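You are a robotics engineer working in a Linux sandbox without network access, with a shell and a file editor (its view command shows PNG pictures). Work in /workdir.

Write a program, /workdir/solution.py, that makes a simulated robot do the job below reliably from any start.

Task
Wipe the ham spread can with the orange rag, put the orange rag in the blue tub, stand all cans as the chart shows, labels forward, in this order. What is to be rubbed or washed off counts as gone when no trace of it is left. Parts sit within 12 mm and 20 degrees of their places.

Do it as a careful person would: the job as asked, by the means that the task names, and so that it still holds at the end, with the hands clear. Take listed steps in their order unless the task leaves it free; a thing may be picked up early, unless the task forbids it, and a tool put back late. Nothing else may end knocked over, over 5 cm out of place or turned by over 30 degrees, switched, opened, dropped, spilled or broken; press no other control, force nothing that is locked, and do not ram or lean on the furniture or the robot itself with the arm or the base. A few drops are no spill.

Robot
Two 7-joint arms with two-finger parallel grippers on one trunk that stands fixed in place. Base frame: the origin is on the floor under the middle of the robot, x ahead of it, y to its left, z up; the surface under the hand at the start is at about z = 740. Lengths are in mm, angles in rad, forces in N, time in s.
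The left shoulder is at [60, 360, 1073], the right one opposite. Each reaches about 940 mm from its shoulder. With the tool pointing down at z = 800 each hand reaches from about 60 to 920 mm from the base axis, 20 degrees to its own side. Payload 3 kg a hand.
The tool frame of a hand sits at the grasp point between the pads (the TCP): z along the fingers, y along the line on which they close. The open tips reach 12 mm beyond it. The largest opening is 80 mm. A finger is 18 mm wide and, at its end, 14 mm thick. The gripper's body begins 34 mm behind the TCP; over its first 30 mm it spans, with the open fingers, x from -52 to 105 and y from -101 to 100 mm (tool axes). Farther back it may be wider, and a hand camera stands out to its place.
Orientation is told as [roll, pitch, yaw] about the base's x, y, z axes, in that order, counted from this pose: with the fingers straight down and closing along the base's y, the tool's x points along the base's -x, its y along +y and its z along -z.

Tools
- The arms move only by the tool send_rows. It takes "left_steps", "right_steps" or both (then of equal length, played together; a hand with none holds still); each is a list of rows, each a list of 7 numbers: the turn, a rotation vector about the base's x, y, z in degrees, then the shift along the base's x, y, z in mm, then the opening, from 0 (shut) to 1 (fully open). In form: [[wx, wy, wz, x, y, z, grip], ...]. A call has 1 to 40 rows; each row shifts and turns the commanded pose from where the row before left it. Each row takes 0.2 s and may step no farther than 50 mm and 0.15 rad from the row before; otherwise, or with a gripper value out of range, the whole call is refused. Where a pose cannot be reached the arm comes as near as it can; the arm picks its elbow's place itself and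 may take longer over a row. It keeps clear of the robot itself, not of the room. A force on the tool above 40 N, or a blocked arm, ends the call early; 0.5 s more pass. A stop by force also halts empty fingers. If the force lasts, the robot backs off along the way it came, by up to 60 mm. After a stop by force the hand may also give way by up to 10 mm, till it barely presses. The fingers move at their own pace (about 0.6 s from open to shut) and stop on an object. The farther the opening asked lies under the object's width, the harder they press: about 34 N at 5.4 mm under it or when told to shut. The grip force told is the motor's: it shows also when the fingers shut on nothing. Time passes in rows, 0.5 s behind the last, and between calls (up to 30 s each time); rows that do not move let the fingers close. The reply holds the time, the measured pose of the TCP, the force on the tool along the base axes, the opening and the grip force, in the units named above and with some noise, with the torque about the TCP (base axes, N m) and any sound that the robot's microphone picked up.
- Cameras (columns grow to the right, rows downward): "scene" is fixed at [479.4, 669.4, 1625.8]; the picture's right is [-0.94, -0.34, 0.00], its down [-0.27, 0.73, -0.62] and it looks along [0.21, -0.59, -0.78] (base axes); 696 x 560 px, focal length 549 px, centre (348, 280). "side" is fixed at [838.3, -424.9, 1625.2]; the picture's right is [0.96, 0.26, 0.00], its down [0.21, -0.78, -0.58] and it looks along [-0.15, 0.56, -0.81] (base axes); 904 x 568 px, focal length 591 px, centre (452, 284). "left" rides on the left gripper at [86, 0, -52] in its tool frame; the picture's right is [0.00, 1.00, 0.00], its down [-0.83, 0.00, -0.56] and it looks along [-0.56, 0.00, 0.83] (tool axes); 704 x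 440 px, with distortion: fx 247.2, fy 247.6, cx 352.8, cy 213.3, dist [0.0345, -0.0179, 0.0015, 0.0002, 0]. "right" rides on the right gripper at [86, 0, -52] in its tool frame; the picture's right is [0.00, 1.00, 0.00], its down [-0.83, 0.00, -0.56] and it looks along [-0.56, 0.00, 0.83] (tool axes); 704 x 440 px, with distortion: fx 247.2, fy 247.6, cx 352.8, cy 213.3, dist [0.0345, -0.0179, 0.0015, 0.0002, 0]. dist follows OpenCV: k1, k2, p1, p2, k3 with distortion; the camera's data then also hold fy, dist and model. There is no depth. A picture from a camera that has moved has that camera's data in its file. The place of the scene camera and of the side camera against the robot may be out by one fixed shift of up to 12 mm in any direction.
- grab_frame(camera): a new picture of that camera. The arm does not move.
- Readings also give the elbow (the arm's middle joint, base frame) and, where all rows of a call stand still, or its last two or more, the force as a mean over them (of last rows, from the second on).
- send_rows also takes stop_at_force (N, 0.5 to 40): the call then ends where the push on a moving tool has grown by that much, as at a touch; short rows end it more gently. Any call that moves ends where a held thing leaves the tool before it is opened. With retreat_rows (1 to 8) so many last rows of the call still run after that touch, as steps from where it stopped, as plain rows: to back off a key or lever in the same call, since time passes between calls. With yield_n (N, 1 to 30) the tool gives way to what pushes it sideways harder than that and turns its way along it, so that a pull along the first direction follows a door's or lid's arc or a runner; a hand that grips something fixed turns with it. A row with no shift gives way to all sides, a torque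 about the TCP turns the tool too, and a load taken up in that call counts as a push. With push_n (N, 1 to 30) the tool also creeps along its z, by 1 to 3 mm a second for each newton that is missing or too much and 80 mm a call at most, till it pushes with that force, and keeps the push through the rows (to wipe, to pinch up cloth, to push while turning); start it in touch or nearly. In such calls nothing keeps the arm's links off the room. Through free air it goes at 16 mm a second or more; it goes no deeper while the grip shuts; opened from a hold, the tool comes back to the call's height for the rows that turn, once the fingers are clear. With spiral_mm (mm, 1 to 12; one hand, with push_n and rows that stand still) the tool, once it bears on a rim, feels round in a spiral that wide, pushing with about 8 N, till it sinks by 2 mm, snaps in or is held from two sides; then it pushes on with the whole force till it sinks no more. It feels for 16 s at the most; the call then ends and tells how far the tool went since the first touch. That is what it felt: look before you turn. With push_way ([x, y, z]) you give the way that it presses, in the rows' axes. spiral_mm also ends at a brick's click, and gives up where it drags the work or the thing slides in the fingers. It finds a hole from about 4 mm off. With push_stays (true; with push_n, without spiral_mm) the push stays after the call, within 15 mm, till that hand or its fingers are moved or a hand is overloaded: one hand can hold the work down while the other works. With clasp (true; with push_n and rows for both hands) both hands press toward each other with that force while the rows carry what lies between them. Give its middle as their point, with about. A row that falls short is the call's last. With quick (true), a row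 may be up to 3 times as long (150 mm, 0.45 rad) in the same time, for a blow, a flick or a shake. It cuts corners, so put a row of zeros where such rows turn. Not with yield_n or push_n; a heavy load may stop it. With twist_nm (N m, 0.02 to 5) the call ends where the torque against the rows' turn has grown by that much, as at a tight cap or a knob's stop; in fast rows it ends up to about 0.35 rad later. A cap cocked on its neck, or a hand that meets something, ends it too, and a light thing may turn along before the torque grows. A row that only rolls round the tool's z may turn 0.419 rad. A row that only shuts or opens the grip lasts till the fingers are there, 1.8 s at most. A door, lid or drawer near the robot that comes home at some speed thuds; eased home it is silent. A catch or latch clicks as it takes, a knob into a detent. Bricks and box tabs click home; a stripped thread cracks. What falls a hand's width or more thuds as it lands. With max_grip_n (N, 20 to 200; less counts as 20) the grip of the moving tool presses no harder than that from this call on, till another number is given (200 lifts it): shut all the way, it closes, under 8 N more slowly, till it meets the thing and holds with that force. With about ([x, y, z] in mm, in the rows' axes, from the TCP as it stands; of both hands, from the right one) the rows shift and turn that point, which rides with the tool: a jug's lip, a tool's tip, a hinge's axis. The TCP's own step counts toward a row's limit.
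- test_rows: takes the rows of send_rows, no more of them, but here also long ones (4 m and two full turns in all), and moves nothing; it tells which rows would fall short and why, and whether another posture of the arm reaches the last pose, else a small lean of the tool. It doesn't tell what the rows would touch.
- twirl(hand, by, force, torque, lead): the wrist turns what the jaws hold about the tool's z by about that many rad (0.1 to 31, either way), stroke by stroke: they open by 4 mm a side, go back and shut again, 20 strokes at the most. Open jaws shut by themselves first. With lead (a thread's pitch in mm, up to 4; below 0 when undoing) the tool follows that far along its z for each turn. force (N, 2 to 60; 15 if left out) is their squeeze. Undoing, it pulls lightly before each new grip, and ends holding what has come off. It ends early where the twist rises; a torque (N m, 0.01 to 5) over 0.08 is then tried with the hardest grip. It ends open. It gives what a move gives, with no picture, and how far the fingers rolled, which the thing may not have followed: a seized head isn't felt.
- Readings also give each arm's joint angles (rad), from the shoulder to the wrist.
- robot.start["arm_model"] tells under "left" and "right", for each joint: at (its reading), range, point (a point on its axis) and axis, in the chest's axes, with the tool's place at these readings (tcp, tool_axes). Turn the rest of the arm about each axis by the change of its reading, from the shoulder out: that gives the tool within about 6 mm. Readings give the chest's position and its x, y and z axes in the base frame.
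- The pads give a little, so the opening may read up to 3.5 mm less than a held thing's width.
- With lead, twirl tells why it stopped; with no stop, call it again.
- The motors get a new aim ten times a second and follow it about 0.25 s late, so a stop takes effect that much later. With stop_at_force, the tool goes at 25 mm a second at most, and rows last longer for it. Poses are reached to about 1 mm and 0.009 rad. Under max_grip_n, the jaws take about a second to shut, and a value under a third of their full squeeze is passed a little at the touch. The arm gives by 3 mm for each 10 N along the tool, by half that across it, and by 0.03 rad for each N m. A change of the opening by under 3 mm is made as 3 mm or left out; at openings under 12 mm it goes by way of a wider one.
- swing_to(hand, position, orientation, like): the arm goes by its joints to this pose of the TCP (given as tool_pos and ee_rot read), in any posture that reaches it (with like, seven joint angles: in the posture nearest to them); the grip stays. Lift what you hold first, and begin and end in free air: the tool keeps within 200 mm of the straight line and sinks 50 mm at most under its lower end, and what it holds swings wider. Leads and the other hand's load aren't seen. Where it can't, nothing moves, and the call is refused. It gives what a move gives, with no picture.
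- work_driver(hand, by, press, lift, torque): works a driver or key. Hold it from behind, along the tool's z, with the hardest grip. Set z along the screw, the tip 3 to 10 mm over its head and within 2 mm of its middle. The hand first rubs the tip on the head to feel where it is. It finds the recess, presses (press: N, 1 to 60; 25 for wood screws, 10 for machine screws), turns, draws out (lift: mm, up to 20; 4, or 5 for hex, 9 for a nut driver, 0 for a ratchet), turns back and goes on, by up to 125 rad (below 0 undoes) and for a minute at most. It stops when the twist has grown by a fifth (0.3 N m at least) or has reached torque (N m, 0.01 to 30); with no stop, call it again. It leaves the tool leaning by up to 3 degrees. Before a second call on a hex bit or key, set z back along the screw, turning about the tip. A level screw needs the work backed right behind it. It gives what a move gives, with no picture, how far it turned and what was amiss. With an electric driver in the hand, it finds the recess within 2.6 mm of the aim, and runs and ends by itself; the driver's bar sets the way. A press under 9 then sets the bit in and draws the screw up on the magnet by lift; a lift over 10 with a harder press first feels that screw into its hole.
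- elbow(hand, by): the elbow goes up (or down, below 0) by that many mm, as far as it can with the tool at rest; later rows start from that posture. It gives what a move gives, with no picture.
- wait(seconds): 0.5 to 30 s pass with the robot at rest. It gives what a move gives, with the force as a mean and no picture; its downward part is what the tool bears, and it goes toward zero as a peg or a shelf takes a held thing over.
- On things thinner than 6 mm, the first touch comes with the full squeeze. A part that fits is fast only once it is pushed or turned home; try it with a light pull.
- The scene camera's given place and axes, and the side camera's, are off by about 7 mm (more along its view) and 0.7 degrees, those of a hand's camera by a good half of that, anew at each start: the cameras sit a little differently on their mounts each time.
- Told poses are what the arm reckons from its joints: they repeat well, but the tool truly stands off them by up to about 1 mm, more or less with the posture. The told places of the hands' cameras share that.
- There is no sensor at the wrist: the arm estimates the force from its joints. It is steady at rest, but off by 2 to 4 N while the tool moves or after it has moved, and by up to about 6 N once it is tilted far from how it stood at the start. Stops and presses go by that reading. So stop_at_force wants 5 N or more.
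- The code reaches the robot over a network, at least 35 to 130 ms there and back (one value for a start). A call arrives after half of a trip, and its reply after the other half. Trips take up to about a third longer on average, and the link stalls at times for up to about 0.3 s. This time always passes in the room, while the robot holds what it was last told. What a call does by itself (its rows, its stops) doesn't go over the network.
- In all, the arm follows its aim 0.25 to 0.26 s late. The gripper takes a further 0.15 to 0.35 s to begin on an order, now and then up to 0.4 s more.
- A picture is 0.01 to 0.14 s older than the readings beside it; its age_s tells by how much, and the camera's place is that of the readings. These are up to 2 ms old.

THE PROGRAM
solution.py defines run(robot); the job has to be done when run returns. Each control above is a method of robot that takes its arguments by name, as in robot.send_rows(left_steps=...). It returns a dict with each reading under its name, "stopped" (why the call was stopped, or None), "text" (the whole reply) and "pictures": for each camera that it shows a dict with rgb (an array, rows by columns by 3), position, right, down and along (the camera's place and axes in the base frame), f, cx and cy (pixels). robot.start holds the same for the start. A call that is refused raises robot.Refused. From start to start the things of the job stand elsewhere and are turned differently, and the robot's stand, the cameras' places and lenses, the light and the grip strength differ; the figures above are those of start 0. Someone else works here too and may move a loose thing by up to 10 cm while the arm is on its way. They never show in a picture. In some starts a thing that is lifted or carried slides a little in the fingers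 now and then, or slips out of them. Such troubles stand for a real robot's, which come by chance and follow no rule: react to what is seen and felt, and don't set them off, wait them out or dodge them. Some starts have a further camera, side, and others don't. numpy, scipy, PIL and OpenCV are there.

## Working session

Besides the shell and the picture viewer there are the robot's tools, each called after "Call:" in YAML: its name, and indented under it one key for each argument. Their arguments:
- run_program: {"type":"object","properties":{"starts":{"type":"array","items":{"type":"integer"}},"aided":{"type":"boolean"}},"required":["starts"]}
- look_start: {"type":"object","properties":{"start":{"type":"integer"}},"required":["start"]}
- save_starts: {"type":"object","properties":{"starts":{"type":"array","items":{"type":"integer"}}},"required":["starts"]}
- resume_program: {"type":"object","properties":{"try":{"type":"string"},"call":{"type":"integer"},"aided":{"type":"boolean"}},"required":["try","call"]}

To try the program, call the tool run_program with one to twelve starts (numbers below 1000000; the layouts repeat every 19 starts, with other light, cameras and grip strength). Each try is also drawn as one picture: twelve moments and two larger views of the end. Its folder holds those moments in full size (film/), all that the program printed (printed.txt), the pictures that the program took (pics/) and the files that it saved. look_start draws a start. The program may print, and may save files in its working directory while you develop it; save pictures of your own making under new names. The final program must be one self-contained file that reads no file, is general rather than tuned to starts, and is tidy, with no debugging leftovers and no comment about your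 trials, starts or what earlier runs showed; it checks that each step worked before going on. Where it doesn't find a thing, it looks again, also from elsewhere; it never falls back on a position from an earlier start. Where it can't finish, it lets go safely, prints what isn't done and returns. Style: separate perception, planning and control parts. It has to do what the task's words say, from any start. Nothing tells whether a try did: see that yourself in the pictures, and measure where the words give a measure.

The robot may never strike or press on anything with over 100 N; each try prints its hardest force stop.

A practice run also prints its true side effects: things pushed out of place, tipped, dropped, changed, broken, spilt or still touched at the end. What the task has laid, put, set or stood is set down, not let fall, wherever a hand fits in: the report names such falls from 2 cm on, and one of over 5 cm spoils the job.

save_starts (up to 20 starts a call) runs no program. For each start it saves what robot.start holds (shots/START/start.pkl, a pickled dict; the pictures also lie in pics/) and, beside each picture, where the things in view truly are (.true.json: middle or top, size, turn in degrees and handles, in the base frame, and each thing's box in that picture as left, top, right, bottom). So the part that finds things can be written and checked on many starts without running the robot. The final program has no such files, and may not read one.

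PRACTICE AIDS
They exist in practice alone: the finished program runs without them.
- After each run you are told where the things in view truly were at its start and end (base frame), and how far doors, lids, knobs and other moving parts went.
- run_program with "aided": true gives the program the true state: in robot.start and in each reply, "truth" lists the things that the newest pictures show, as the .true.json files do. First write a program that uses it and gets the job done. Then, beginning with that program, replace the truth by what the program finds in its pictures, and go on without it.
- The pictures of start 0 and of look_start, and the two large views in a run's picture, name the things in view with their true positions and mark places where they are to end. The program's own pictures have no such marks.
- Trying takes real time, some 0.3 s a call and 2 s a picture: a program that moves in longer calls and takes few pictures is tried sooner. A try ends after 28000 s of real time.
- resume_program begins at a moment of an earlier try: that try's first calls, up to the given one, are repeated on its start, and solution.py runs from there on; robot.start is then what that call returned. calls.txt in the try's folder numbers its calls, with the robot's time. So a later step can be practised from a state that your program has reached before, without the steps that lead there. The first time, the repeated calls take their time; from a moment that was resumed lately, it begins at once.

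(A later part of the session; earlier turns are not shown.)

Call:
run_program:
  starts: [0,14,3,11,7,25]
  aided: true

```text
start 0: the program ran to its end; ended at 911 s after 481 calls; force stops 0; side effects: none; picture: runs/008_start0/film.png
truly, at the start (base frame, mm): ham spread can middle [747.0, -111.0, 788.0], turned -66.0 degrees; orange rag middle [578.0, 182.0, 750.0], its own corners [[566.0, 286.0, 749.0], [642.0, 209.0, 743.0], [561.0, 75.0, 750.0], [645.0, 158.0, 752.0]], 54% lying open; rag tub top [614.0, 9.0, 744.0], turned -75.0 degrees; cream corn can middle [824.0, 480.0, 788.0], turned 26.0 degrees; tomato paste can middle [742.0, 471.0, 788.0], turned -154.0 degrees; herring can middle [659.0, 462.0, 788.0], turned -49.0 degrees; herring can middle [833.0, 397.0, 788.0], turned -129.0 degrees; coconut cream can middle [751.0, 388.0, 788.0], turned -69.0 degrees; chicken loaf can middle [668.0, 379.0, 788.0], turned -104.0 degrees; coconut cream can middle [829.0, -99.0, 788.0], turned -71.0 degrees; cream corn can middle [665.0, -124.0, 788.0], turned -141.0 degrees; tomato paste can middle [842.0, -182.0, 788.0], turned 69.0 degrees; herring can middle [760.0, -195.0, 788.0], turned -1.0 degrees; tomato paste can middle [678.0, -207.0, 788.0], turned -116.0 degrees; right delivery tray middle [753.0, -153.0, 751.0], turned -81.0 degrees; blue tub middle [614.0, 9.0, 760.0], turned -75.0 degrees
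truly, at the end (base frame, mm): ham spread can middle [729.0, 17.0, 806.0], turned -80.0 degrees; orange rag middle [605.0, 6.0, 763.0], its own corners [[580.0, -37.0, 748.0], [564.0, 39.0, 747.0], [615.0, 63.0, 749.0], [597.0, 76.0, 768.0]], 29% lying open; rag tub top [614.0, 9.0, 744.0], turned -75.0 degrees; cream corn can middle [826.0, 197.0, 850.0], turned -79.0 degrees; tomato paste can middle [684.0, 252.0, 806.0], turned -78.0 degrees; herring can middle [777.0, 108.0, 828.0], turned -80.0 degrees; herring can middle [762.0, 185.0, 828.0], turned -79.0 degrees; coconut cream can middle [840.0, 119.0, 850.0], turned -79.0 degrees; chicken loaf can middle [747.0, 264.0, 828.0], turned -78.0 degrees; coconut cream can middle [829.0, -99.0, 788.0], turned -71.0 degrees; cream corn can middle [810.0, 275.0, 850.0], turned -78.0 degrees; tomato paste can middle [699.0, 174.0, 806.0], turned -78.0 degrees; herring can middle [792.0, 29.0, 828.0], turned -80.0 degrees; tomato paste can middle [715.0, 95.0, 806.0], turned -79.0 degrees; left delivery tray middle [746.0, 430.0, 751.0], turned -84.0 degrees
Looking again: the tomato paste can is no longer where it was
Looking again: the can does not go down into its place
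Looking again: the can does not go down into its place
Looking again: the can does not go down into its place
Looking again: the can does not go down into its place
Looking again: the can does not go down into its place
Looking again: the can does not go down into its place
Looking again: the coconut cream can is no longer where it was
Looking again: the coconut cream can is no longer where it was
Looking again: the right hand fell short by 90 mm and 62 degrees
Looking again: the right hand fell short by 92 mm and 63 degrees
Looking again: the right hand fell short by 89 mm and 61 degrees
Not done: standing the coconut cream can on step 3, place 4

start 14: the program ran to its end; ended at 1158 s after 581 calls; force stops 0; side effects: none; picture: runs/008_start14/film.png
truly, at the start (base frame, mm): ham spread can middle [706.0, -396.0, 788.0], turned -87.0 degrees; orange rag middle [618.0, -39.0, 750.0], its own corners [[646.0, 61.0, 749.0], [688.0, -38.0, 743.0], [565.0, -131.0, 754.0], [671.0, -87.0, 752.0]], 54% lying open; rag tub top [593.0, -215.0, 744.0], turned -100.0 degrees; cream corn can middle [927.0, 214.0, 788.0], turned 14.0 degrees; tomato paste can middle [844.0, 223.0, 788.0], turned -166.0 degrees; herring can middle [762.0, 231.0, 788.0], turned -61.0 degrees; herring can middle [918.0, 130.0, 788.0], turned -141.0 degrees; coconut cream can middle [835.0, 139.0, 788.0], turned -81.0 degrees; chicken loaf can middle [753.0, 148.0, 788.0], turned -116.0 degrees; coconut cream can middle [787.0, -414.0, 788.0], turned -92.0 degrees; cream corn can middle [625.0, -378.0, 788.0], turned -162.0 degrees; tomato paste can middle [769.0, -496.0, 788.0], turned 48.0 degrees; herring can middle [688.0, -478.0, 788.0], turned -22.0 degrees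; tomato paste can middle [607.0, -460.0, 788.0], turned -137.0 degrees; blue tub middle [593.0, -215.0, 760.0], turned -100.0 degrees; right delivery tray middle [697.0, -437.0, 751.0], turned -102.0 degrees
truly, at the end (base frame, mm): ham spread can middle [698.0, -249.0, 806.0], turned -101.0 degrees; orange rag middle [593.0, -217.0, 764.0], its own corners [[547.0, -223.0, 747.0], [593.0, -154.0, 748.0], [637.0, -224.0, 749.0], [632.0, -161.0, 749.0]], 31% lying open; rag tub top [593.0, -215.0, 744.0], turned -100.0 degrees; cream corn can middle [868.0, -39.0, 850.0], turned -101.0 degrees; tomato paste can middle [743.0, -15.0, 806.0], turned -100.0 degrees; herring can middle [775.0, -185.0, 828.0], turned -101.0 degrees; herring can middle [792.0, -105.0, 828.0], turned -102.0 degrees; coconut cream can middle [839.0, -196.0, 850.0], turned -99.0 degrees; chicken loaf can middle [807.0, -27.0, 828.0], turned -102.0 degrees; coconut cream can middle [822.0, -275.0, 850.0], turned -99.0 degrees; cream corn can middle [854.0, -119.0, 850.0], turned -101.0 degrees; tomato paste can middle [713.0, -170.0, 806.0], turned -100.0 degrees; herring can middle [759.0, -261.0, 828.0], turned -101.0 degrees; tomato paste can middle [728.0, -95.0, 806.0], turned -99.0 degrees; blue tub middle [593.0, -215.0, 760.0], turned -100.0 degrees; right delivery tray middle [697.0, -437.0, 751.0], turned -103.0 degrees
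Looking again: the herring can is no longer where it was
Looking again: the herring can is no longer where it was
Looking again: the herring can is no longer where it was
Looking again: the herring can is no longer where it was
Looking again: the herring can does not stand where it was put
Looking again: no can that is still wanted can be seen and reached

start 3: the program ran to its end; ended at 427 s after 213 calls; force stops 0; side effects: chicken loaf can is still touched; picture: runs/008_start3/film.png
truly, at the start (base frame, mm): ham spread can middle [778.0, -328.0, 788.0], turned -56.0 degrees; orange rag middle [616.0, 46.0, 750.0], its own corners [[631.0, 149.0, 749.0], [685.0, 56.0, 743.0], [574.0, -51.0, 754.0], [675.0, 6.0, 752.0]], 54% lying open; rag tub top [603.0, -128.0, 744.0], turned -90.0 degrees; cream corn can middle [849.0, 305.0, 788.0], turned 20.0 degrees; tomato paste can middle [766.0, 305.0, 788.0], turned -160.0 degrees; herring can middle [683.0, 305.0, 788.0], turned -55.0 degrees; herring can middle [849.0, 221.0, 788.0], turned -135.0 degrees; coconut cream can middle [766.0, 221.0, 788.0], turned -75.0 degrees; chicken loaf can middle [683.0, 221.0, 788.0], turned -110.0 degrees; coconut cream can middle [856.0, -301.0, 788.0], turned -61.0 degrees; cream corn can middle [700.0, -356.0, 788.0], turned -131.0 degrees; tomato paste can middle [884.0, -380.0, 788.0], turned 79.0 degrees; herring can middle [806.0, -407.0, 788.0], turned 9.0 degrees; tomato paste can middle [727.0, -435.0, 788.0], turned -106.0 degrees; blue tub middle [603.0, -128.0, 760.0], turned -90.0 degrees
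truly, at the end (base frame, mm): ham spread can middle [722.0, -152.0, 806.0], turned -94.0 degrees; orange rag middle [599.0, -133.0, 762.0], its own corners [[576.0, -198.0, 748.0], [558.0, -114.0, 747.0], [605.0, -67.0, 750.0], [571.0, -71.0, 756.0]], 32% lying open; rag tub top [603.0, -128.0, 744.0], turned -90.0 degrees; cream corn can middle [849.0, 305.0, 788.0], turned 20.0 degrees; tomato paste can middle [737.0, 85.0, 806.0], turned -94.0 degrees; herring can middle [683.0, 305.0, 788.0], turned -55.0 degrees; herring can middle [849.0, 221.0, 788.0], turned -135.0 degrees; coconut cream can middle [766.0, 221.0, 788.0], turned -75.0 degrees; chicken loaf can middle [786.0, 106.0, 925.0], turned -87.0 degrees; coconut cream can middle [856.0, -301.0, 788.0], turned -61.0 degrees; cream corn can middle [700.0, -356.0, 788.0], turned -131.0 degrees; tomato paste can middle [732.0, 6.0, 806.0], turned -93.0 degrees; herring can middle [785.0, -156.0, 828.0], turned -94.0 degrees; tomato paste can middle [727.0, -74.0, 806.0], turned -94.0 degrees; left delivery tray middle [766.0, 263.0, 751.0], turned -90.0 degrees; can chart middle [1066.0, 30.0, 923.0], turned -88.0 degrees
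Looking again: stopped in row 5 (right hand): the held thing left the tool; the commanded pose is now the measured one
Looking again: the left hand fell short by 46 mm and 2 degrees
Looking again: the left hand fell short by 52 mm and 26 degrees
Looking again: the left hand fell short by 53 mm and 24 degrees
Looking again: the left hand fell short by 53 mm and 22 degrees
Looking again: the left hand fell short by 53 mm and 21 degrees
Looking again: the left hand fell short by 52 mm and 20 degrees
Looking again: the left hand fell short by 53 mm and 20 degrees
Looking again: the left hand fell short by 52 mm and 19 degrees
Looking again: the left hand fell short by 52 mm and 19 degrees
Looking again: the left hand fell short by 52 mm and 18 degrees
Looking again: the left hand fell short by 51 mm and 17 degrees
llow(hand, legs, CARRY_PACE if hand in self.held or hand == self.rag_hand else FREE_PACE)
    ~~~~~~~~~~~~~~~^^^^^^^^^^^^^^^^^^^^^^^^^^^^^^^^^^^^^^^^^^^^^^^^^^^^^^^^^^^^^^^^^^^^^^^^^^^^^^^^^^^^^
  File "solution.py", line 1413, in follow
    raise Mishap(f"the {hand} hand fell short by {distance:.0f} mm and {angle:.0f} degrees")
<run_path>.Mishap: the left hand fell short by 473 mm and 32 degrees

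start 11: the program ran to its end; ended at 621 s after 318 calls; force stops 0; side effects: none; picture: runs/008_start11/film.png
truly, at the start (base frame, mm): ham spread can middle [702.0, -466.0, 788.0], turned -94.0 degrees; orange rag middle [612.0, -85.0, 750.0], its own corners [[644.0, 14.0, 749.0], [682.0, -87.0, 743.0], [561.0, -169.0, 762.0], [663.0, -135.0, 752.0]], 53% lying open; rag tub top [585.0, -253.0, 744.0], turned -100.0 degrees; cream corn can middle [862.0, 113.0, 788.0], turned 3.0 degrees; tomato paste can middle [783.0, 137.0, 788.0], turned -177.0 degrees; herring can middle [704.0, 162.0, 788.0], turned -72.0 degrees; herring can middle [837.0, 32.0, 788.0], turned -152.0 degrees; coconut cream can middle [758.0, 57.0, 788.0], turned -92.0 degrees; chicken loaf can middle [679.0, 82.0, 788.0], turned -127.0 degrees; coconut cream can middle [781.0, -492.0, 788.0], turned -99.0 degrees; cream corn can middle [623.0, -439.0, 788.0], turned -169.0 degrees; tomato paste can middle [754.0, -572.0, 788.0], turned 41.0 degrees; herring can middle [675.0, -545.0, 788.0], turned -29.0 degrees; tomato paste can middle [597.0, -519.0, 788.0], turned -144.0 degrees; blue tub middle [585.0, -253.0, 760.0], turned -100.0 degrees; left delivery tray middle [770.0, 97.0, 751.0], turned -107.0 degrees
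truly, at the end (base frame, mm): ham spread can middle [684.0, -299.0, 806.0], turned -103.0 degrees; orange rag middle [577.0, -251.0, 762.0], its own corners [[531.0, -313.0, 748.0], [544.0, -229.0, 757.0], [589.0, -185.0, 751.0], [553.0, -190.0, 778.0]], 32% lying open; rag tub top [585.0, -253.0, 744.0], turned -100.0 degrees; cream corn can middle [863.0, -99.0, 850.0], turned -103.0 degrees; tomato paste can middle [721.0, -146.0, 806.0], turned -103.0 degrees; herring can middle [782.0, -160.0, 828.0], turned -104.0 degrees; herring can middle [764.0, -237.0, 828.0], turned -104.0 degrees; coconut cream can middle [827.0, -252.0, 850.0], turned -103.0 degrees; chicken loaf can middle [799.0, -82.0, 828.0], turned -104.0 degrees; coconut cream can middle [808.0, -329.0, 850.0], turned -103.0 degrees; cream corn can middle [845.0, -175.0, 850.0], turned -103.0 degrees; tomato paste can middle [701.0, -222.0, 806.0], turned -103.0 degrees; herring can middle [746.0, -315.0, 828.0], turned -104.0 degrees; tomato paste can middle [739.0, -68.0, 806.0], turned -103.0 degrees; blue tub middle [585.0, -253.0, 760.0], turned -100.0 degrees; right delivery tray middle [688.0, -506.0, 751.0], turned -109.0 degrees

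start 7: the program ran to its end; ended at 611 s after 307 calls; force stops 0; side effects: none; picture: runs/008_start7/film.png
truly, at the start (base frame, mm): ham spread can middle [712.0, -258.0, 788.0], turned -72.0 degrees; orange rag middle [617.0, 83.0, 749.0], its own corners [[622.0, 187.0, 749.0], [685.0, 99.0, 743.0], [583.0, -22.0, 746.0], [679.0, 48.0, 751.0]], 54% lying open; rag tub top [624.0, -109.0, 744.0], turned -95.0 degrees; cream corn can middle [807.0, 388.0, 788.0], turned 35.0 degrees; tomato paste can middle [727.0, 366.0, 788.0], turned -145.0 degrees; herring can middle [647.0, 345.0, 788.0], turned -40.0 degrees; herring can middle [829.0, 306.0, 788.0], turned -120.0 degrees; coconut cream can middle [748.0, 285.0, 788.0], turned -60.0 degrees; chicken loaf can middle [668.0, 264.0, 788.0], turned -95.0 degrees; coconut cream can middle [794.0, -253.0, 788.0], turned -77.0 degrees; cream corn can middle [629.0, -263.0, 788.0], turned -147.0 degrees; tomato paste can middle [799.0, -337.0, 788.0], turned 63.0 degrees; herring can middle [717.0, -342.0, 788.0], turned -7.0 degrees; tomato paste can middle [634.0, -347.0, 788.0], turned -122.0 degrees; right delivery tray middle [714.0, -300.0, 751.0], turned -87.0 degrees; blue tub middle [624.0, -109.0, 760.0], turned -95.0 degrees
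truly, at the end (base frame, mm): ham spread can middle [740.0, -105.0, 806.0], turned -88.0 degrees; orange rag middle [622.0, -110.0, 762.0], its own corners [[577.0, -122.0, 747.0], [604.0, -49.0, 747.0], [636.0, -91.0, 747.0], [657.0, -48.0, 748.0]], 32% lying open; rag tub top [623.0, -109.0, 744.0], turned -95.0 degrees; cream corn can middle [864.0, 137.0, 850.0], turned -87.0 degrees; tomato paste can middle [734.0, 133.0, 806.0], turned -88.0 degrees; herring can middle [801.0, 56.0, 828.0], turned -88.0 degrees; herring can middle [802.0, -24.0, 828.0], turned -88.0 degrees; coconut cream can middle [867.0, -24.0, 850.0], turned -89.0 degrees; chicken loaf can middle [798.0, 135.0, 828.0], turned -88.0 degrees; coconut cream can middle [868.0, -103.0, 850.0], turned -87.0 degrees; cream corn can middle [863.0, 57.0, 850.0], turned -88.0 degrees; tomato paste can middle [736.0, 53.0, 806.0], turned -88.0 degrees; herring can middle [804.0, -104.0, 828.0], turned -89.0 degrees; tomato paste can middle [738.0, -26.0, 806.0], turned -89.0 degrees; right delivery tray middle [714.0, -300.0, 751.0], turned -87.0 degrees; left delivery tray middle [738.0, 326.0, 751.0], turned -75.0 degrees

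start 25: the program ran to its end; ended at 432 s after 205 calls; force stops 0; side effects: herring can is still touched; picture: runs/008_start25/film.png
truly, at the start (base frame, mm): ham spread can middle [723.0, -220.0, 788.0], turned -74.0 degrees; orange rag middle [601.0, 117.0, 749.0], its own corners [[601.0, 222.0, 749.0], [668.0, 137.0, 743.0], [572.0, 11.0, 746.0], [665.0, 86.0, 751.0]], 54% lying open; rag tub top [609.0, -77.0, 744.0], turned -95.0 degrees; cream corn can middle [826.0, 461.0, 788.0], turned 40.0 degrees; tomato paste can middle [748.0, 432.0, 788.0], turned -140.0 degrees; herring can middle [670.0, 403.0, 788.0], turned -35.0 degrees; herring can middle [855.0, 382.0, 788.0], turned -115.0 degrees; coconut cream can middle [777.0, 353.0, 788.0], turned -55.0 degrees; chicken loaf can middle [699.0, 324.0, 788.0], turned -90.0 degrees; coconut cream can middle [806.0, -218.0, 788.0], turned -79.0 degrees; cream corn can middle [640.0, -222.0, 788.0], turned -149.0 degrees; tomato paste can middle [808.0, -302.0, 788.0], turned 61.0 degrees; herring can middle [725.0, -304.0, 788.0], turned -9.0 degrees; tomato paste can middle [642.0, -306.0, 788.0], turned -124.0 degrees; blue tub middle [609.0, -77.0, 760.0], turned -95.0 degrees; right delivery tray middle [724.0, -262.0, 751.0], turned -89.0 degrees
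truly, at the end (base frame, mm): ham spread can middle [732.0, -65.0, 806.0], turned -87.0 degrees; orange rag middle [604.0, -75.0, 761.0], its own corners [[595.0, -17.0, 747.0], [633.0, -74.0, 746.0], [631.0, -121.0, 748.0], [654.0, -70.0, 751.0]], 32% lying open; rag tub top [608.0, -76.0, 744.0], turned -95.0 degrees; cream corn can middle [826.0, 461.0, 788.0], turned 40.0 degrees; tomato paste can middle [716.0, 173.0, 806.0], turned -85.0 degrees; herring can middle [785.0, 98.0, 828.0], turned -87.0 degrees; herring can middle [855.0, 382.0, 788.0], turned -115.0 degrees; coconut cream can middle [777.0, 353.0, 788.0], turned -55.0 degrees; chicken loaf can middle [779.0, 177.0, 828.0], turned -85.0 degrees; coconut cream can middle [806.0, -218.0, 788.0], turned -79.0 degrees; cream corn can middle [640.0, -222.0, 788.0], turned -149.0 degrees; tomato paste can middle [721.0, 93.0, 806.0], turned -85.0 degrees; herring can middle [783.0, -106.0, 925.0], turned -72.0 degrees; tomato paste can middle [727.0, 14.0, 806.0], turned -85.0 degrees; right delivery tray middle [724.0, -262.0, 751.0], turned -89.0 degrees; blue tub middle [608.0, -76.0, 760.0], turned -95.0 degrees
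Looking again: the right hand fell short by 60 mm and 15 degrees
Looking again: the right hand fell short by 65 mm and 1 degrees
Looking again: the right hand fell short by 65 mm and 1 degrees
Looking again: the right hand fell short by 65 mm and 1 degrees
Looking again: the right hand fell short by 63 mm and 1 degrees
Looking again: the right hand fell short by 64 mm and 1 degrees
Looking again: the right hand fell short by 63 mm and 1 degrees
Looking again: the right hand fell short by 63 mm and 1 degrees
Looking again: the right hand fell short by 63 mm and 1 degrees
Looking again: the right hand fell short by 63 mm and 1 degrees
Looking again: the right hand fell short by 63 mm and 1 degrees
Looking again: the right hand fell short by 63 mm and 1 degrees
low(hand, legs, CARRY_PACE if hand in self.held or hand == self.rag_hand else FREE_PACE)
    ~~~~~~~~~~~~~~~^^^^^^^^^^^^^^^^^^^^^^^^^^^^^^^^^^^^^^^^^^^^^^^^^^^^^^^^^^^^^^^^^^^^^^^^^^^^^^^^^^^^^
  File "solution.py", line 1413, in follow
    raise Mishap(f"the {hand} hand fell short by {distance:.0f} mm and {angle:.0f} degrees")
<run_path>.Mishap: the right hand fell short by 471 mm and 26 degrees
```

```bash
cd /workdir && for s in 3 25; do echo == $s; grep -v "pic .* survey" runs/008_start$s/log.txt | grep -B7 -A3 -m2 MISHAP | cut -c1-230; done
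```

```text
== 3
  pic 22 right pick 172.1
  find_again tomato paste can [ 727.5 -434.3  788. ] moved [-0.2 -0.1  0. ] m 0.92 err [-0.5  0.7  0. ] front -0 lean 0.0/0 
  send right 10 {'stop_at_force': 9.0} 176.1 [727.8, -434.6, 811.3] F [-2.1, 0.3, -0.9] gap 67.2 None
  send right 1 {} 177.8 [727.7, -434.6, 811.3] F [-1.6, 0.3, -0.7] gap 53.4 None
  pic 23 right look_at_held 177.8
  fit_held moved [ 0.1  1.  -0. ] spin 1.2 m 0.93 err [-0.1  1.4 -0. ] front 1 lean 0.0/0 
  send right 22 {} 179.7 [727.2, -435.0, 907.9] F [-1.0, 0.0, -0.3] gap 0.0 stopped in row 5 (right hand): the held thing left the tool; the commanded pose is now the measured one
MISHAP stopped in row 5 (right hand): the held thing left the tool; the commanded pose is now the measured one
  send right 1 {} 181.1 [727.2, -434.8, 907.9] F [-1.1, 0.1, -0.4] gap 67.4 None
  find_cans 12 5:[683.4 221.4 788. ]160/0.90 3:[683.4 305.4 788. ]-145/0.86 4:[766.4 221.2 788. ]-165/0.88 0:[ 778.2 -328.2  788. ]-143/0.81 4:[ 856.3 -300.2  788. ]-151/0.91 1:[ 699.8 -355.3  788. ]139/0.72 2:[766.8 305.7 788. ]1
  find_tub (array([ 602.5, -127.5]), 0.0)
--
  send left 1 {} 405.0 [449.6, 419.9, 1059.8] F [-0.1, 0.1, -1.3] gap 67.4 None
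  pic 62 left pick 407.8
  find_again chicken loaf can [683.8 221.4 788. ] moved [ 0.4 -0.   0. ] m 0.91 err [0.8 0.4 0. ] front -1 lean 0.0/0 
  send left 10 {'stop_at_force': 9.0} 411.8 [683.9, 221.1, 812.3] F [1.0, 0.2, -0.8] gap 67.4 None
  send left 1 {} 413.5 [683.9, 221.1, 812.4] F [0.8, 0.1, -0.8] gap 53.4 None
  pic 63 left look_at_held 413.5
  fit_held moved [ 0.8 -0.6 -0. ] spin 0.8 m 0.93 err [ 0.4 -0.3 -0. ] front -0 lean 0.0/0 
MISHAP the left hand fell short by 46 mm and 2 degrees
MISHAP the left hand fell short by 52 mm and 26 degrees
MISHAP the left hand fell short by 53 mm and 24 degrees
MISHAP the left hand fell short by 53 mm and 22 degrees
== 25
  send right 1 {} 406.7 [449.7, -419.8, 1059.8] F [1.0, 0.5, 0.7] gap 67.4 None
  pic 52 right pick 410.2
  find_again herring can [ 725.1 -302.8  788. ] moved [-0.1  0.5  0. ] m 0.86 err [0.1 1.2 0. ] front 1 lean 0.0/0 
  send right 10 {'stop_at_force': 9.0} 414.5 [725.5, -303.1, 812.4] F [1.1, 1.2, 1.8] gap 67.4 None
  send right 1 {} 416.2 [725.4, -303.4, 812.5] F [1.1, 1.3, 1.8] gap 53.4 None
  pic 53 right look_at_held 416.2
  fit_held moved [-0.3  0.2  0. ] spin -0.2 m 0.87 err [0.  1.4 0. ] front 1 lean 0.0/0 
MISHAP the right hand fell short by 60 mm and 15 degrees
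MISHAP the right hand fell short by 65 mm and 1 degrees
MISHAP the right hand fell short by 65 mm and 1 degrees
MISHAP the right hand fell short by 65 mm and 1 degrees
MISHAP the right hand fell short by 63 mm and 1 degrees
```

```bash
cd /workdir && for s in 0 14; do echo == $s; grep -v "pic .* survey" runs/008_start$s/log.txt | grep -E "MOVE|MISHAP|find_cans|None$" | grep -v "send" | cut -c1-150 | grep -B2 MISHAP; done
```

```text
== 0
MOVE left tomato paste can [582.4 182.9 740. ] -> (0, 1) yaw 245->332 tilt 0.0 depth 20.0 cpu 1.2
  find_again None
MISHAP the tomato paste can is no longer where it was
  find_cans 12 5:[667.6 378.6 788. ]166/0.88 3:[ 759.5 -194.   788. ]-91/0.88 4:[829.2 -98.2 788. ]-161/0.95 3:[658.5 462.3 788. ]-138/0.80 4:[750.  3
MOVE left tomato paste can [552.9 119.5 744. ] -> (0, 1) yaw 245->330 tilt 0.0 depth 20.0 cpu 1.3
MISHAP the can does not go down into its place
MISHAP the can does not go down into its place
MISHAP the can does not go down into its place
MISHAP the can does not go down into its place
MISHAP the can does not go down into its place
MISHAP the can does not go down into its place
--
MOVE right coconut cream can [829.  -98.4 744. ] -> (2, 3) yaw 60->52 tilt 37.0 depth 20.0 cpu 4.7
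  find_again None
MISHAP the coconut cream can is no longer where it was
--
MOVE right coconut cream can [829.1 -98.7 744. ] -> (2, 3) yaw 60->52 tilt 37.0 depth 20.0 cpu 4.9
  find_again None
MISHAP the coconut cream can is no longer where it was
MISHAP the right hand fell short by 90 mm and 62 degrees
MISHAP the right hand fell short by 92 mm and 63 degrees
MISHAP the right hand fell short by 89 mm and 61 degrees
== 14
MOVE left herring can [918.9 132.2 744. ] -> [752.2 155.8 744. ] yaw 355->315 tilt 37.0 depth 20.0 cpu 3.8
  find_again None
MISHAP the herring can is no longer where it was
--
MOVE left herring can [919.  131.6 744. ] -> [752.2 155.8 744. ] yaw 355->315 tilt 37.0 depth 20.0 cpu 3.4
  find_again None
MISHAP the herring can is no longer where it was
--
MOVE left herring can [919.5 131.7 744. ] -> [752.2 155.8 744. ] yaw 355->315 tilt 37.0 depth 20.0 cpu 3.5
  find_again None
MISHAP the herring can is no longer where it was
--
MOVE left herring can [919.3 131.8 744. ] -> [752.2 155.8 744. ] yaw 355->315 tilt 37.0 depth 20.0 cpu 3.7
  find_again None
MISHAP the herring can is no longer where it was
--
MOVE left herring can [920.3 132.4 744. ] -> (1, 1) yaw 355->350 tilt 37.0 depth 11.0 cpu 3.3
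  find_again None
MISHAP the herring can does not stand where it was put
--
MOVE right coconut cream can [622.3 -39.6 744. ] -> (2, 2) yaw 30->31 tilt 12.0 depth 20.0 cpu 0.9
MOVE None cpu 0.0
MISHAP no can that is still wanted can be seen and reached
```

```bash
cd /workdir && wc -l src/*.py && cat src/00_head.py src/10_geometry.py src/50_reach.py src/55_room.py
```

```text
   15 src/00_head.py
   48 src/10_geometry.py
  111 src/15_labels.py
  171 src/20_camera.py
  287 src/30_cans.py
  188 src/35_stand.py
   90 src/40_rag.py
   62 src/45_scene.py
   82 src/50_reach.py
  136 src/55_room.py
  137 src/60_moves.py
  110 src/70_control.py
  131 src/75_looking.py
  151 src/80_rag.py
  103 src/85_cans.py
   80 src/90_job.py
 1902 total
"""Wipe the ham spread can, put the rag in the tub and stock the can stand as its chart shows.

Parts: geometry, perception, planning, control and the job itself.
Lengths are in mm and angles in degrees, in the robot's base frame, unless a name says otherwise.
"""
import base64
import copy
import itertools
from dataclasses import dataclass, field, replace

import cv2
import numpy as np
from scipy import ndimage
from scipy.optimize import least_squares, linear_sum_assignment, minimize
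from scipy.spatial.transform import Rotation


# ======================================================================================
# Geometry: sizes of the things and small helpers
# ======================================================================================

HANDS = ("left", "right")
SIDE = {"left": 1, "right": -1}
UP = np.array([0.0, 0.0, 1.0])
TOOL_DOWN = np.diag([-1.0, 1.0, -1.0])

TABLE_Z = 740.0
TRAY_Z = TABLE_Z + 4.0
CAN_R, CAN_H = 27.0, 88.0


def wrap(angle):
    """The angle brought into -180..180."""
    return (angle + 180.0) % 360.0 - 180.0


def unit(v):
    return v / np.linalg.norm(v, axis=-1, keepdims=True)


def level(heading):
    """Horizontal unit vector(s) of the given heading(s)."""
    a = np.radians(heading)
    return np.stack([np.cos(a), np.sin(a), np.zeros_like(a)], axis=-1)


def heading_of(v):
    return np.degrees(np.arctan2(v[..., 1], v[..., 0]))


def turn_z(angle):
    return Rotation.from_euler("z", angle, degrees=True).as_matrix()


def tool_axes(yaw, tilt):
    """Tool axes (columns) with a level closing line; the fingers lean by `tilt` toward `yaw`."""
    ahead, lean = level(yaw), np.radians(tilt)[..., None]
    return np.stack(np.broadcast_arrays(-ahead * np.cos(lean) - UP * np.sin(lean), level(yaw + 90),
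                                        ahead * np.sin(lean) - UP * np.cos(lean)), axis=-1)


def box_corners(low, high):
    return np.array(list(itertools.product(*zip(low, high))), float)


# ======================================================================================
# Planning: poses and what the arms can reach
# ======================================================================================

SHOULDER = {hand: np.array([60.0, 360.0 * SIDE[hand], 1073.0]) for hand in HANDS}
UPPER_ARM, FOREARM, FOREARM_KINK = 326.6, 392.8, np.radians(12.1)
HAND_LENGTH, WRIST_OFFSET = 207.0, 88.0
LONGEST_REACH = 715.0                 # shoulder to wrist, with the elbow still a little bent
ROLL_RANGE = (-188.0, 96.0)           # of the last joint, well within its stops


@dataclass(frozen=True, eq=False)
class Pose:
    """A pose of a hand whose closing line is level. The fields may also be arrays of many poses."""
    position: np.ndarray
    yaw: float
    tilt: float

    @property
    def axes(self):
        return tool_axes(self.yaw, self.tilt)

    def raised(self, by):
        return replace(self, position=self.position + np.multiply.outer(by, UP))

    def at_height(self, z):
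        return self.raised(z - self.position[..., 2])

    def __getitem__(self, index):
        return Pose(self.position[index], self.yaw[index], self.tilt[index])


def bearing(hand, position):
    return heading_of(position - SHOULDER[hand])


def hand_pose(hand, position, yaw, tilt):
    """The pose with its yaw counted in the one turn that this hand's wrist can make."""
    middle = bearing(hand, np.asarray(position, float)) + SIDE[hand] * np.mean(ROLL_RANGE)
    return Pose(np.asarray(position, float), middle + wrap(yaw - middle), tilt)


def posture(hand, pose):
    """Wrist point, wrist bend and last joint's angle of the arm with its elbow up."""
    x, y, z = np.moveaxis(pose.axes, -1, 0)
    root = pose.position - HAND_LENGTH * z - SHOULDER[hand]
    forearm = unit(root)
    for _ in range(6):
        offset = unit(forearm - np.sum(forearm * z, -1, keepdims=True) * z + 1e-9)
        wrist = root - WRIST_OFFSET * offset
        span = np.linalg.norm(wrist, axis=-1)
        droop = np.arccos(np.clip((span ** 2 + FOREARM ** 2 - UPPER_ARM ** 2) / (2 * span * FOREARM), -1, 1))
        slope = (np.arcsin(wrist[..., 2] / span) - droop - FOREARM_KINK)[..., None]
        forearm = unit(wrist * [1, 1, 0]) * np.cos(slope) + UP * np.sin(slope)
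    bend = np.degrees(np.arccos(np.clip(np.sum(forearm * z, -1), -1, 1)))
    plain = pose.yaw - bearing(hand, pose.position)
    roll = plain + wrap(-np.degrees(np.arctan2(np.sum(offset * y, -1), -np.sum(offset * x, -1))) - plain)
    return wrist + SHOULDER[hand], bend, SIDE[hand] * roll


def reach_to_spare(hand, pose):
    """How many mm farther the arm could stretch at each pose; negative where it can't take the pose."""
    wrist, bend, roll = posture(hand, pose)
    spare = LONGEST_REACH - np.linalg.norm(wrist - SHOULDER[hand], axis=-1)
    return np.where((bend > 12) & (bend < 150) & (roll > ROLL_RANGE[0]) & (roll < ROLL_RANGE[1]), spare, -99.0)


def within_reach(hand, pose, spare=0.0):
    """The pose(s), drawn toward the shoulder until the arm has that much length to spare."""
    for _ in range(3):
        arm = posture(hand, pose)[0] - SHOULDER[hand]
        excess = np.maximum(np.linalg.norm(arm, axis=-1) + spare - LONGEST_REACH, 0)
        pose = replace(pose, position=pose.position - excess[..., None] * unit(arm * [1, 1, 0]))
    return pose


def blend(start, end, shares):
    """Poses at the given shares of the way from start to end."""
    return Pose(start.position + np.multiply.outer(shares, end.position - start.position),
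                start.yaw + shares * (end.yaw - start.yaw), start.tilt + shares * (end.tilt - start.tilt))


# ======================================================================================
# Planning: room for the hand, and ways through the air
# ======================================================================================

def box_edges(low, high, spacing=14.0):
    """Points along the edges of a box."""
    marks = [np.linspace(a, b, int(np.ceil(abs(b - a) / spacing)) + 1) for a, b in zip(low, high)]
    points = np.array(list(itertools.product(*marks)))
    return points[np.sum((points == low) | (points == high), axis=1) >= 2]


HAND_BODY = np.vstack([                                               # tool frame
    box_edges((-21, -102, -110), (21, 102, -34), 19.0),
    box_edges((-52, -15, -80), (-30, 15, -44)),
    box_edges((75, -13, -84), (111, 13, -48)),
    np.linspace((28, 0, -88), (80, 0, -62), 5),
    *(48 * level(np.arange(0.0, 360.0, 30.0)) - UP * back for back in (110, 170, 250))])
HANGING_RAG = np.vstack([level(np.arange(0.0, 360.0, 30.0)) * [long, wide, 0] + UP * down
                         for long, wide, down in ((30, 16, 10), (75, 42, 70), (75, 42, 125), (20, 20, 150))])


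def finger_points(gap):
    one = np.vstack([box_edges((-10.5, gap / 2, -6), (10.5, gap / 2 + 15, 12.5), 11.0),
                     box_corners((-10.5, gap / 2 + 15, -35), (10.5, gap / 2 + 26, -25))])
    return np.vstack([one, one * [1, -1, 1]])


def hand_points(gap, load=()):
    return np.vstack([HAND_BODY, finger_points(gap), np.reshape(load, (-1, 3))])


def placed(pose, points):
    """Points of the tool frame at each of the poses."""
    return pose.position[..., None, :] + points @ np.swapaxes(pose.axes, -1, -2)


def room_to_can(points, can):
    """Distance of points from a can and from all that is under it."""
    axis = can.axes[:, 2]
    feet = [can.centre] if can.lean < 8 else [can.centre + axis * along for along in (-30, 0, 30)]
    top = can.centre[2] + abs(axis[2]) * CAN_H / 2 + np.hypot(*axis[:2]) * CAN_R
    aside = np.min([np.linalg.norm(points[..., :2] - foot[:2], axis=-1) for foot in feet], axis=0)
    return np.maximum(aside - CAN_R - (can.lean >= 8) * 5, points[..., 2] - top)


class Obstacles:
    """What a hand must keep clear of. Everything counts as solid down to the table."""

    def __init__(self, scene=None, but=None, floor=TABLE_Z + 24):
        self.cans, self.blocks, self.chart, self.floor = [], [], None, floor
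        if scene is not None:
            self.cans, self.chart = scene.cans_but(but), scene.chart
            for row in range(ROWS):
                middle = cell_middle((row, 1.5))
                self.blocks.append((Frame(scene.stand.world(middle)[:2], scene.stand.heading),
                                    (ROW_PITCH / 2 + 3, 2 * COLUMN_PITCH + 5),
                                    middle[2] + (BACK_H if row == ROWS - 1 else LIP_H)))
            if scene.tub is not None:
                self.blocks.append((scene.tub, TUB_HALF, TUB_TOP + 8))

    def room(self, points):
        """The least distance of each set of points (last axis but one) from the obstacles."""
        room = points[..., 2] - self.floor
        low, high = points.reshape(-1, 3).min(0), points.reshape(-1, 3).max(0)
        for can in self.cans:
            if np.all((can.centre > low - 90) & (can.centre < high + 90)):
                room = np.minimum(room, room_to_can(points, can))
        for frame, half, top in self.blocks:
            aside = np.max(np.abs(frame.local(points)[..., :2]) - half, axis=-1)
            room = np.minimum(room, np.maximum(aside, points[..., 2] - top))
        if self.chart is not None:
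            x, y, z = np.moveaxis(self.chart.local(points) - UP * CHART_MIDDLE_Z, -1, 0)
            before = z * np.sin(CHART_LEAN) - x * np.cos(CHART_LEAN)
            room = np.minimum(room, np.max([before, np.abs(y) - CHART_HALF[1],
                                            z - CHART_HALF[0] * np.cos(CHART_LEAN)], axis=0) - 6)
        return room.min(-1)


OVER_CANS = TRAY_Z + CAN_H + 14.0     # all that travels stays above any can that stands at table height
TRAVEL_ROOM = 12.0


def plain_route(hand, start, goal, obstacles, points):
    """Legs that go straight through free air, or else up, across as low as may be, and down; or None."""
    shares = np.linspace(0, 1, 25)
    spare = 24 * np.sqrt(np.sin(np.pi * shares))
    straight = within_reach(hand, blend(start, goal, shares), spare)
    swept = placed(straight, points)
    if (swept[..., 2].min() > OVER_CANS and obstacles.room(swept).min() > 2 * TRAVEL_ROOM
            and reach_to_spare(hand, straight[1:]).min() > -5):
        return [straight]
    hangs = np.max(-placed(blend(start, goal, shares).at_height(0.0), points)[..., 2])
    lowest = max(start.position[2], goal.position[2], OVER_CANS + hangs)
    for z in lowest + np.arange(0, 130, 8.0):
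        across = within_reach(hand, blend(start.at_height(z), goal.at_height(z), shares), spare)
        if reach_to_spare(hand, across[1:]).min() < -5:
            return None
        if obstacles.room(placed(across, points)).min() >= TRAVEL_ROOM:
            up = within_reach(hand, blend(start, start.at_height(z), shares[::4]))
            down = within_reach(hand, blend(goal.at_height(z), goal, shares[::4]))
            return [leg for leg in (up, across, down) if leg is across or np.ptp(leg.position[:, 2]) > 0.5]
    return None


def route(hand, start, goal, obstacles, points):
    """A plain route if there is one, or else one that turns the hand at a place nearer the robot."""
    legs = plain_route(hand, start, goal, obstacles, points)
    if legs is None:
        z = max(start.position[2], goal.position[2], OVER_CANS + 120)
        near = np.array([570.0, SIDE[hand] * 200.0, z])
        stops = [start] + [Pose(near, pose.yaw - bearing(hand, pose.position) + bearing(hand, near), 0.0)
                           for pose in (start, goal)] + [goal]
        parts = [plain_route(hand, a, b, obstacles, points) for a, b in zip(stops, stops[1:])]
        legs = None if any(part is None for part in parts) else sum(parts, [])
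    return legs


def easiest_pose(hand, point, obstacles, points, lift=0.0, along=None, past=(0.0, 0.0),
                 tilts=(0, 10, -10, 20, -20, 30)):
    """The least awkward pose at a point from which the hand can also rise by `lift`, and its cost.

    With `along`, the fingers are to close along that heading if they can. With `past`, the TCP
    stands that far beyond the point and to its left, as seen from the hand's camera.
    """
    yaw, tilt = (grid.ravel().astype(float) for grid in np.meshgrid(np.arange(0, 360, 10), tilts))
    poses = hand_pose(hand, point + past[0] * level(yaw) + past[1] * level(yaw + 90), yaw, tilt)
    spare = np.minimum(reach_to_spare(hand, poses), reach_to_spare(hand, poses.raised(lift)))
    room = obstacles.room(placed(poses, points))
    costs = (np.abs(tilt - tilts[0]) / 8 + np.abs(poses.yaw - bearing(hand, point)) / 120
             + 0.2 * np.maximum(16 - room, 0) + np.maximum(1.3 - spare / 20, 0) ** 2)
    if along is not None:
        costs += 4 * np.cos(np.radians(yaw - along)) ** 2
    costs[(spare < 6) | (room < 4)] = np.inf
    return poses[costs.argmin()], costs.min()
```

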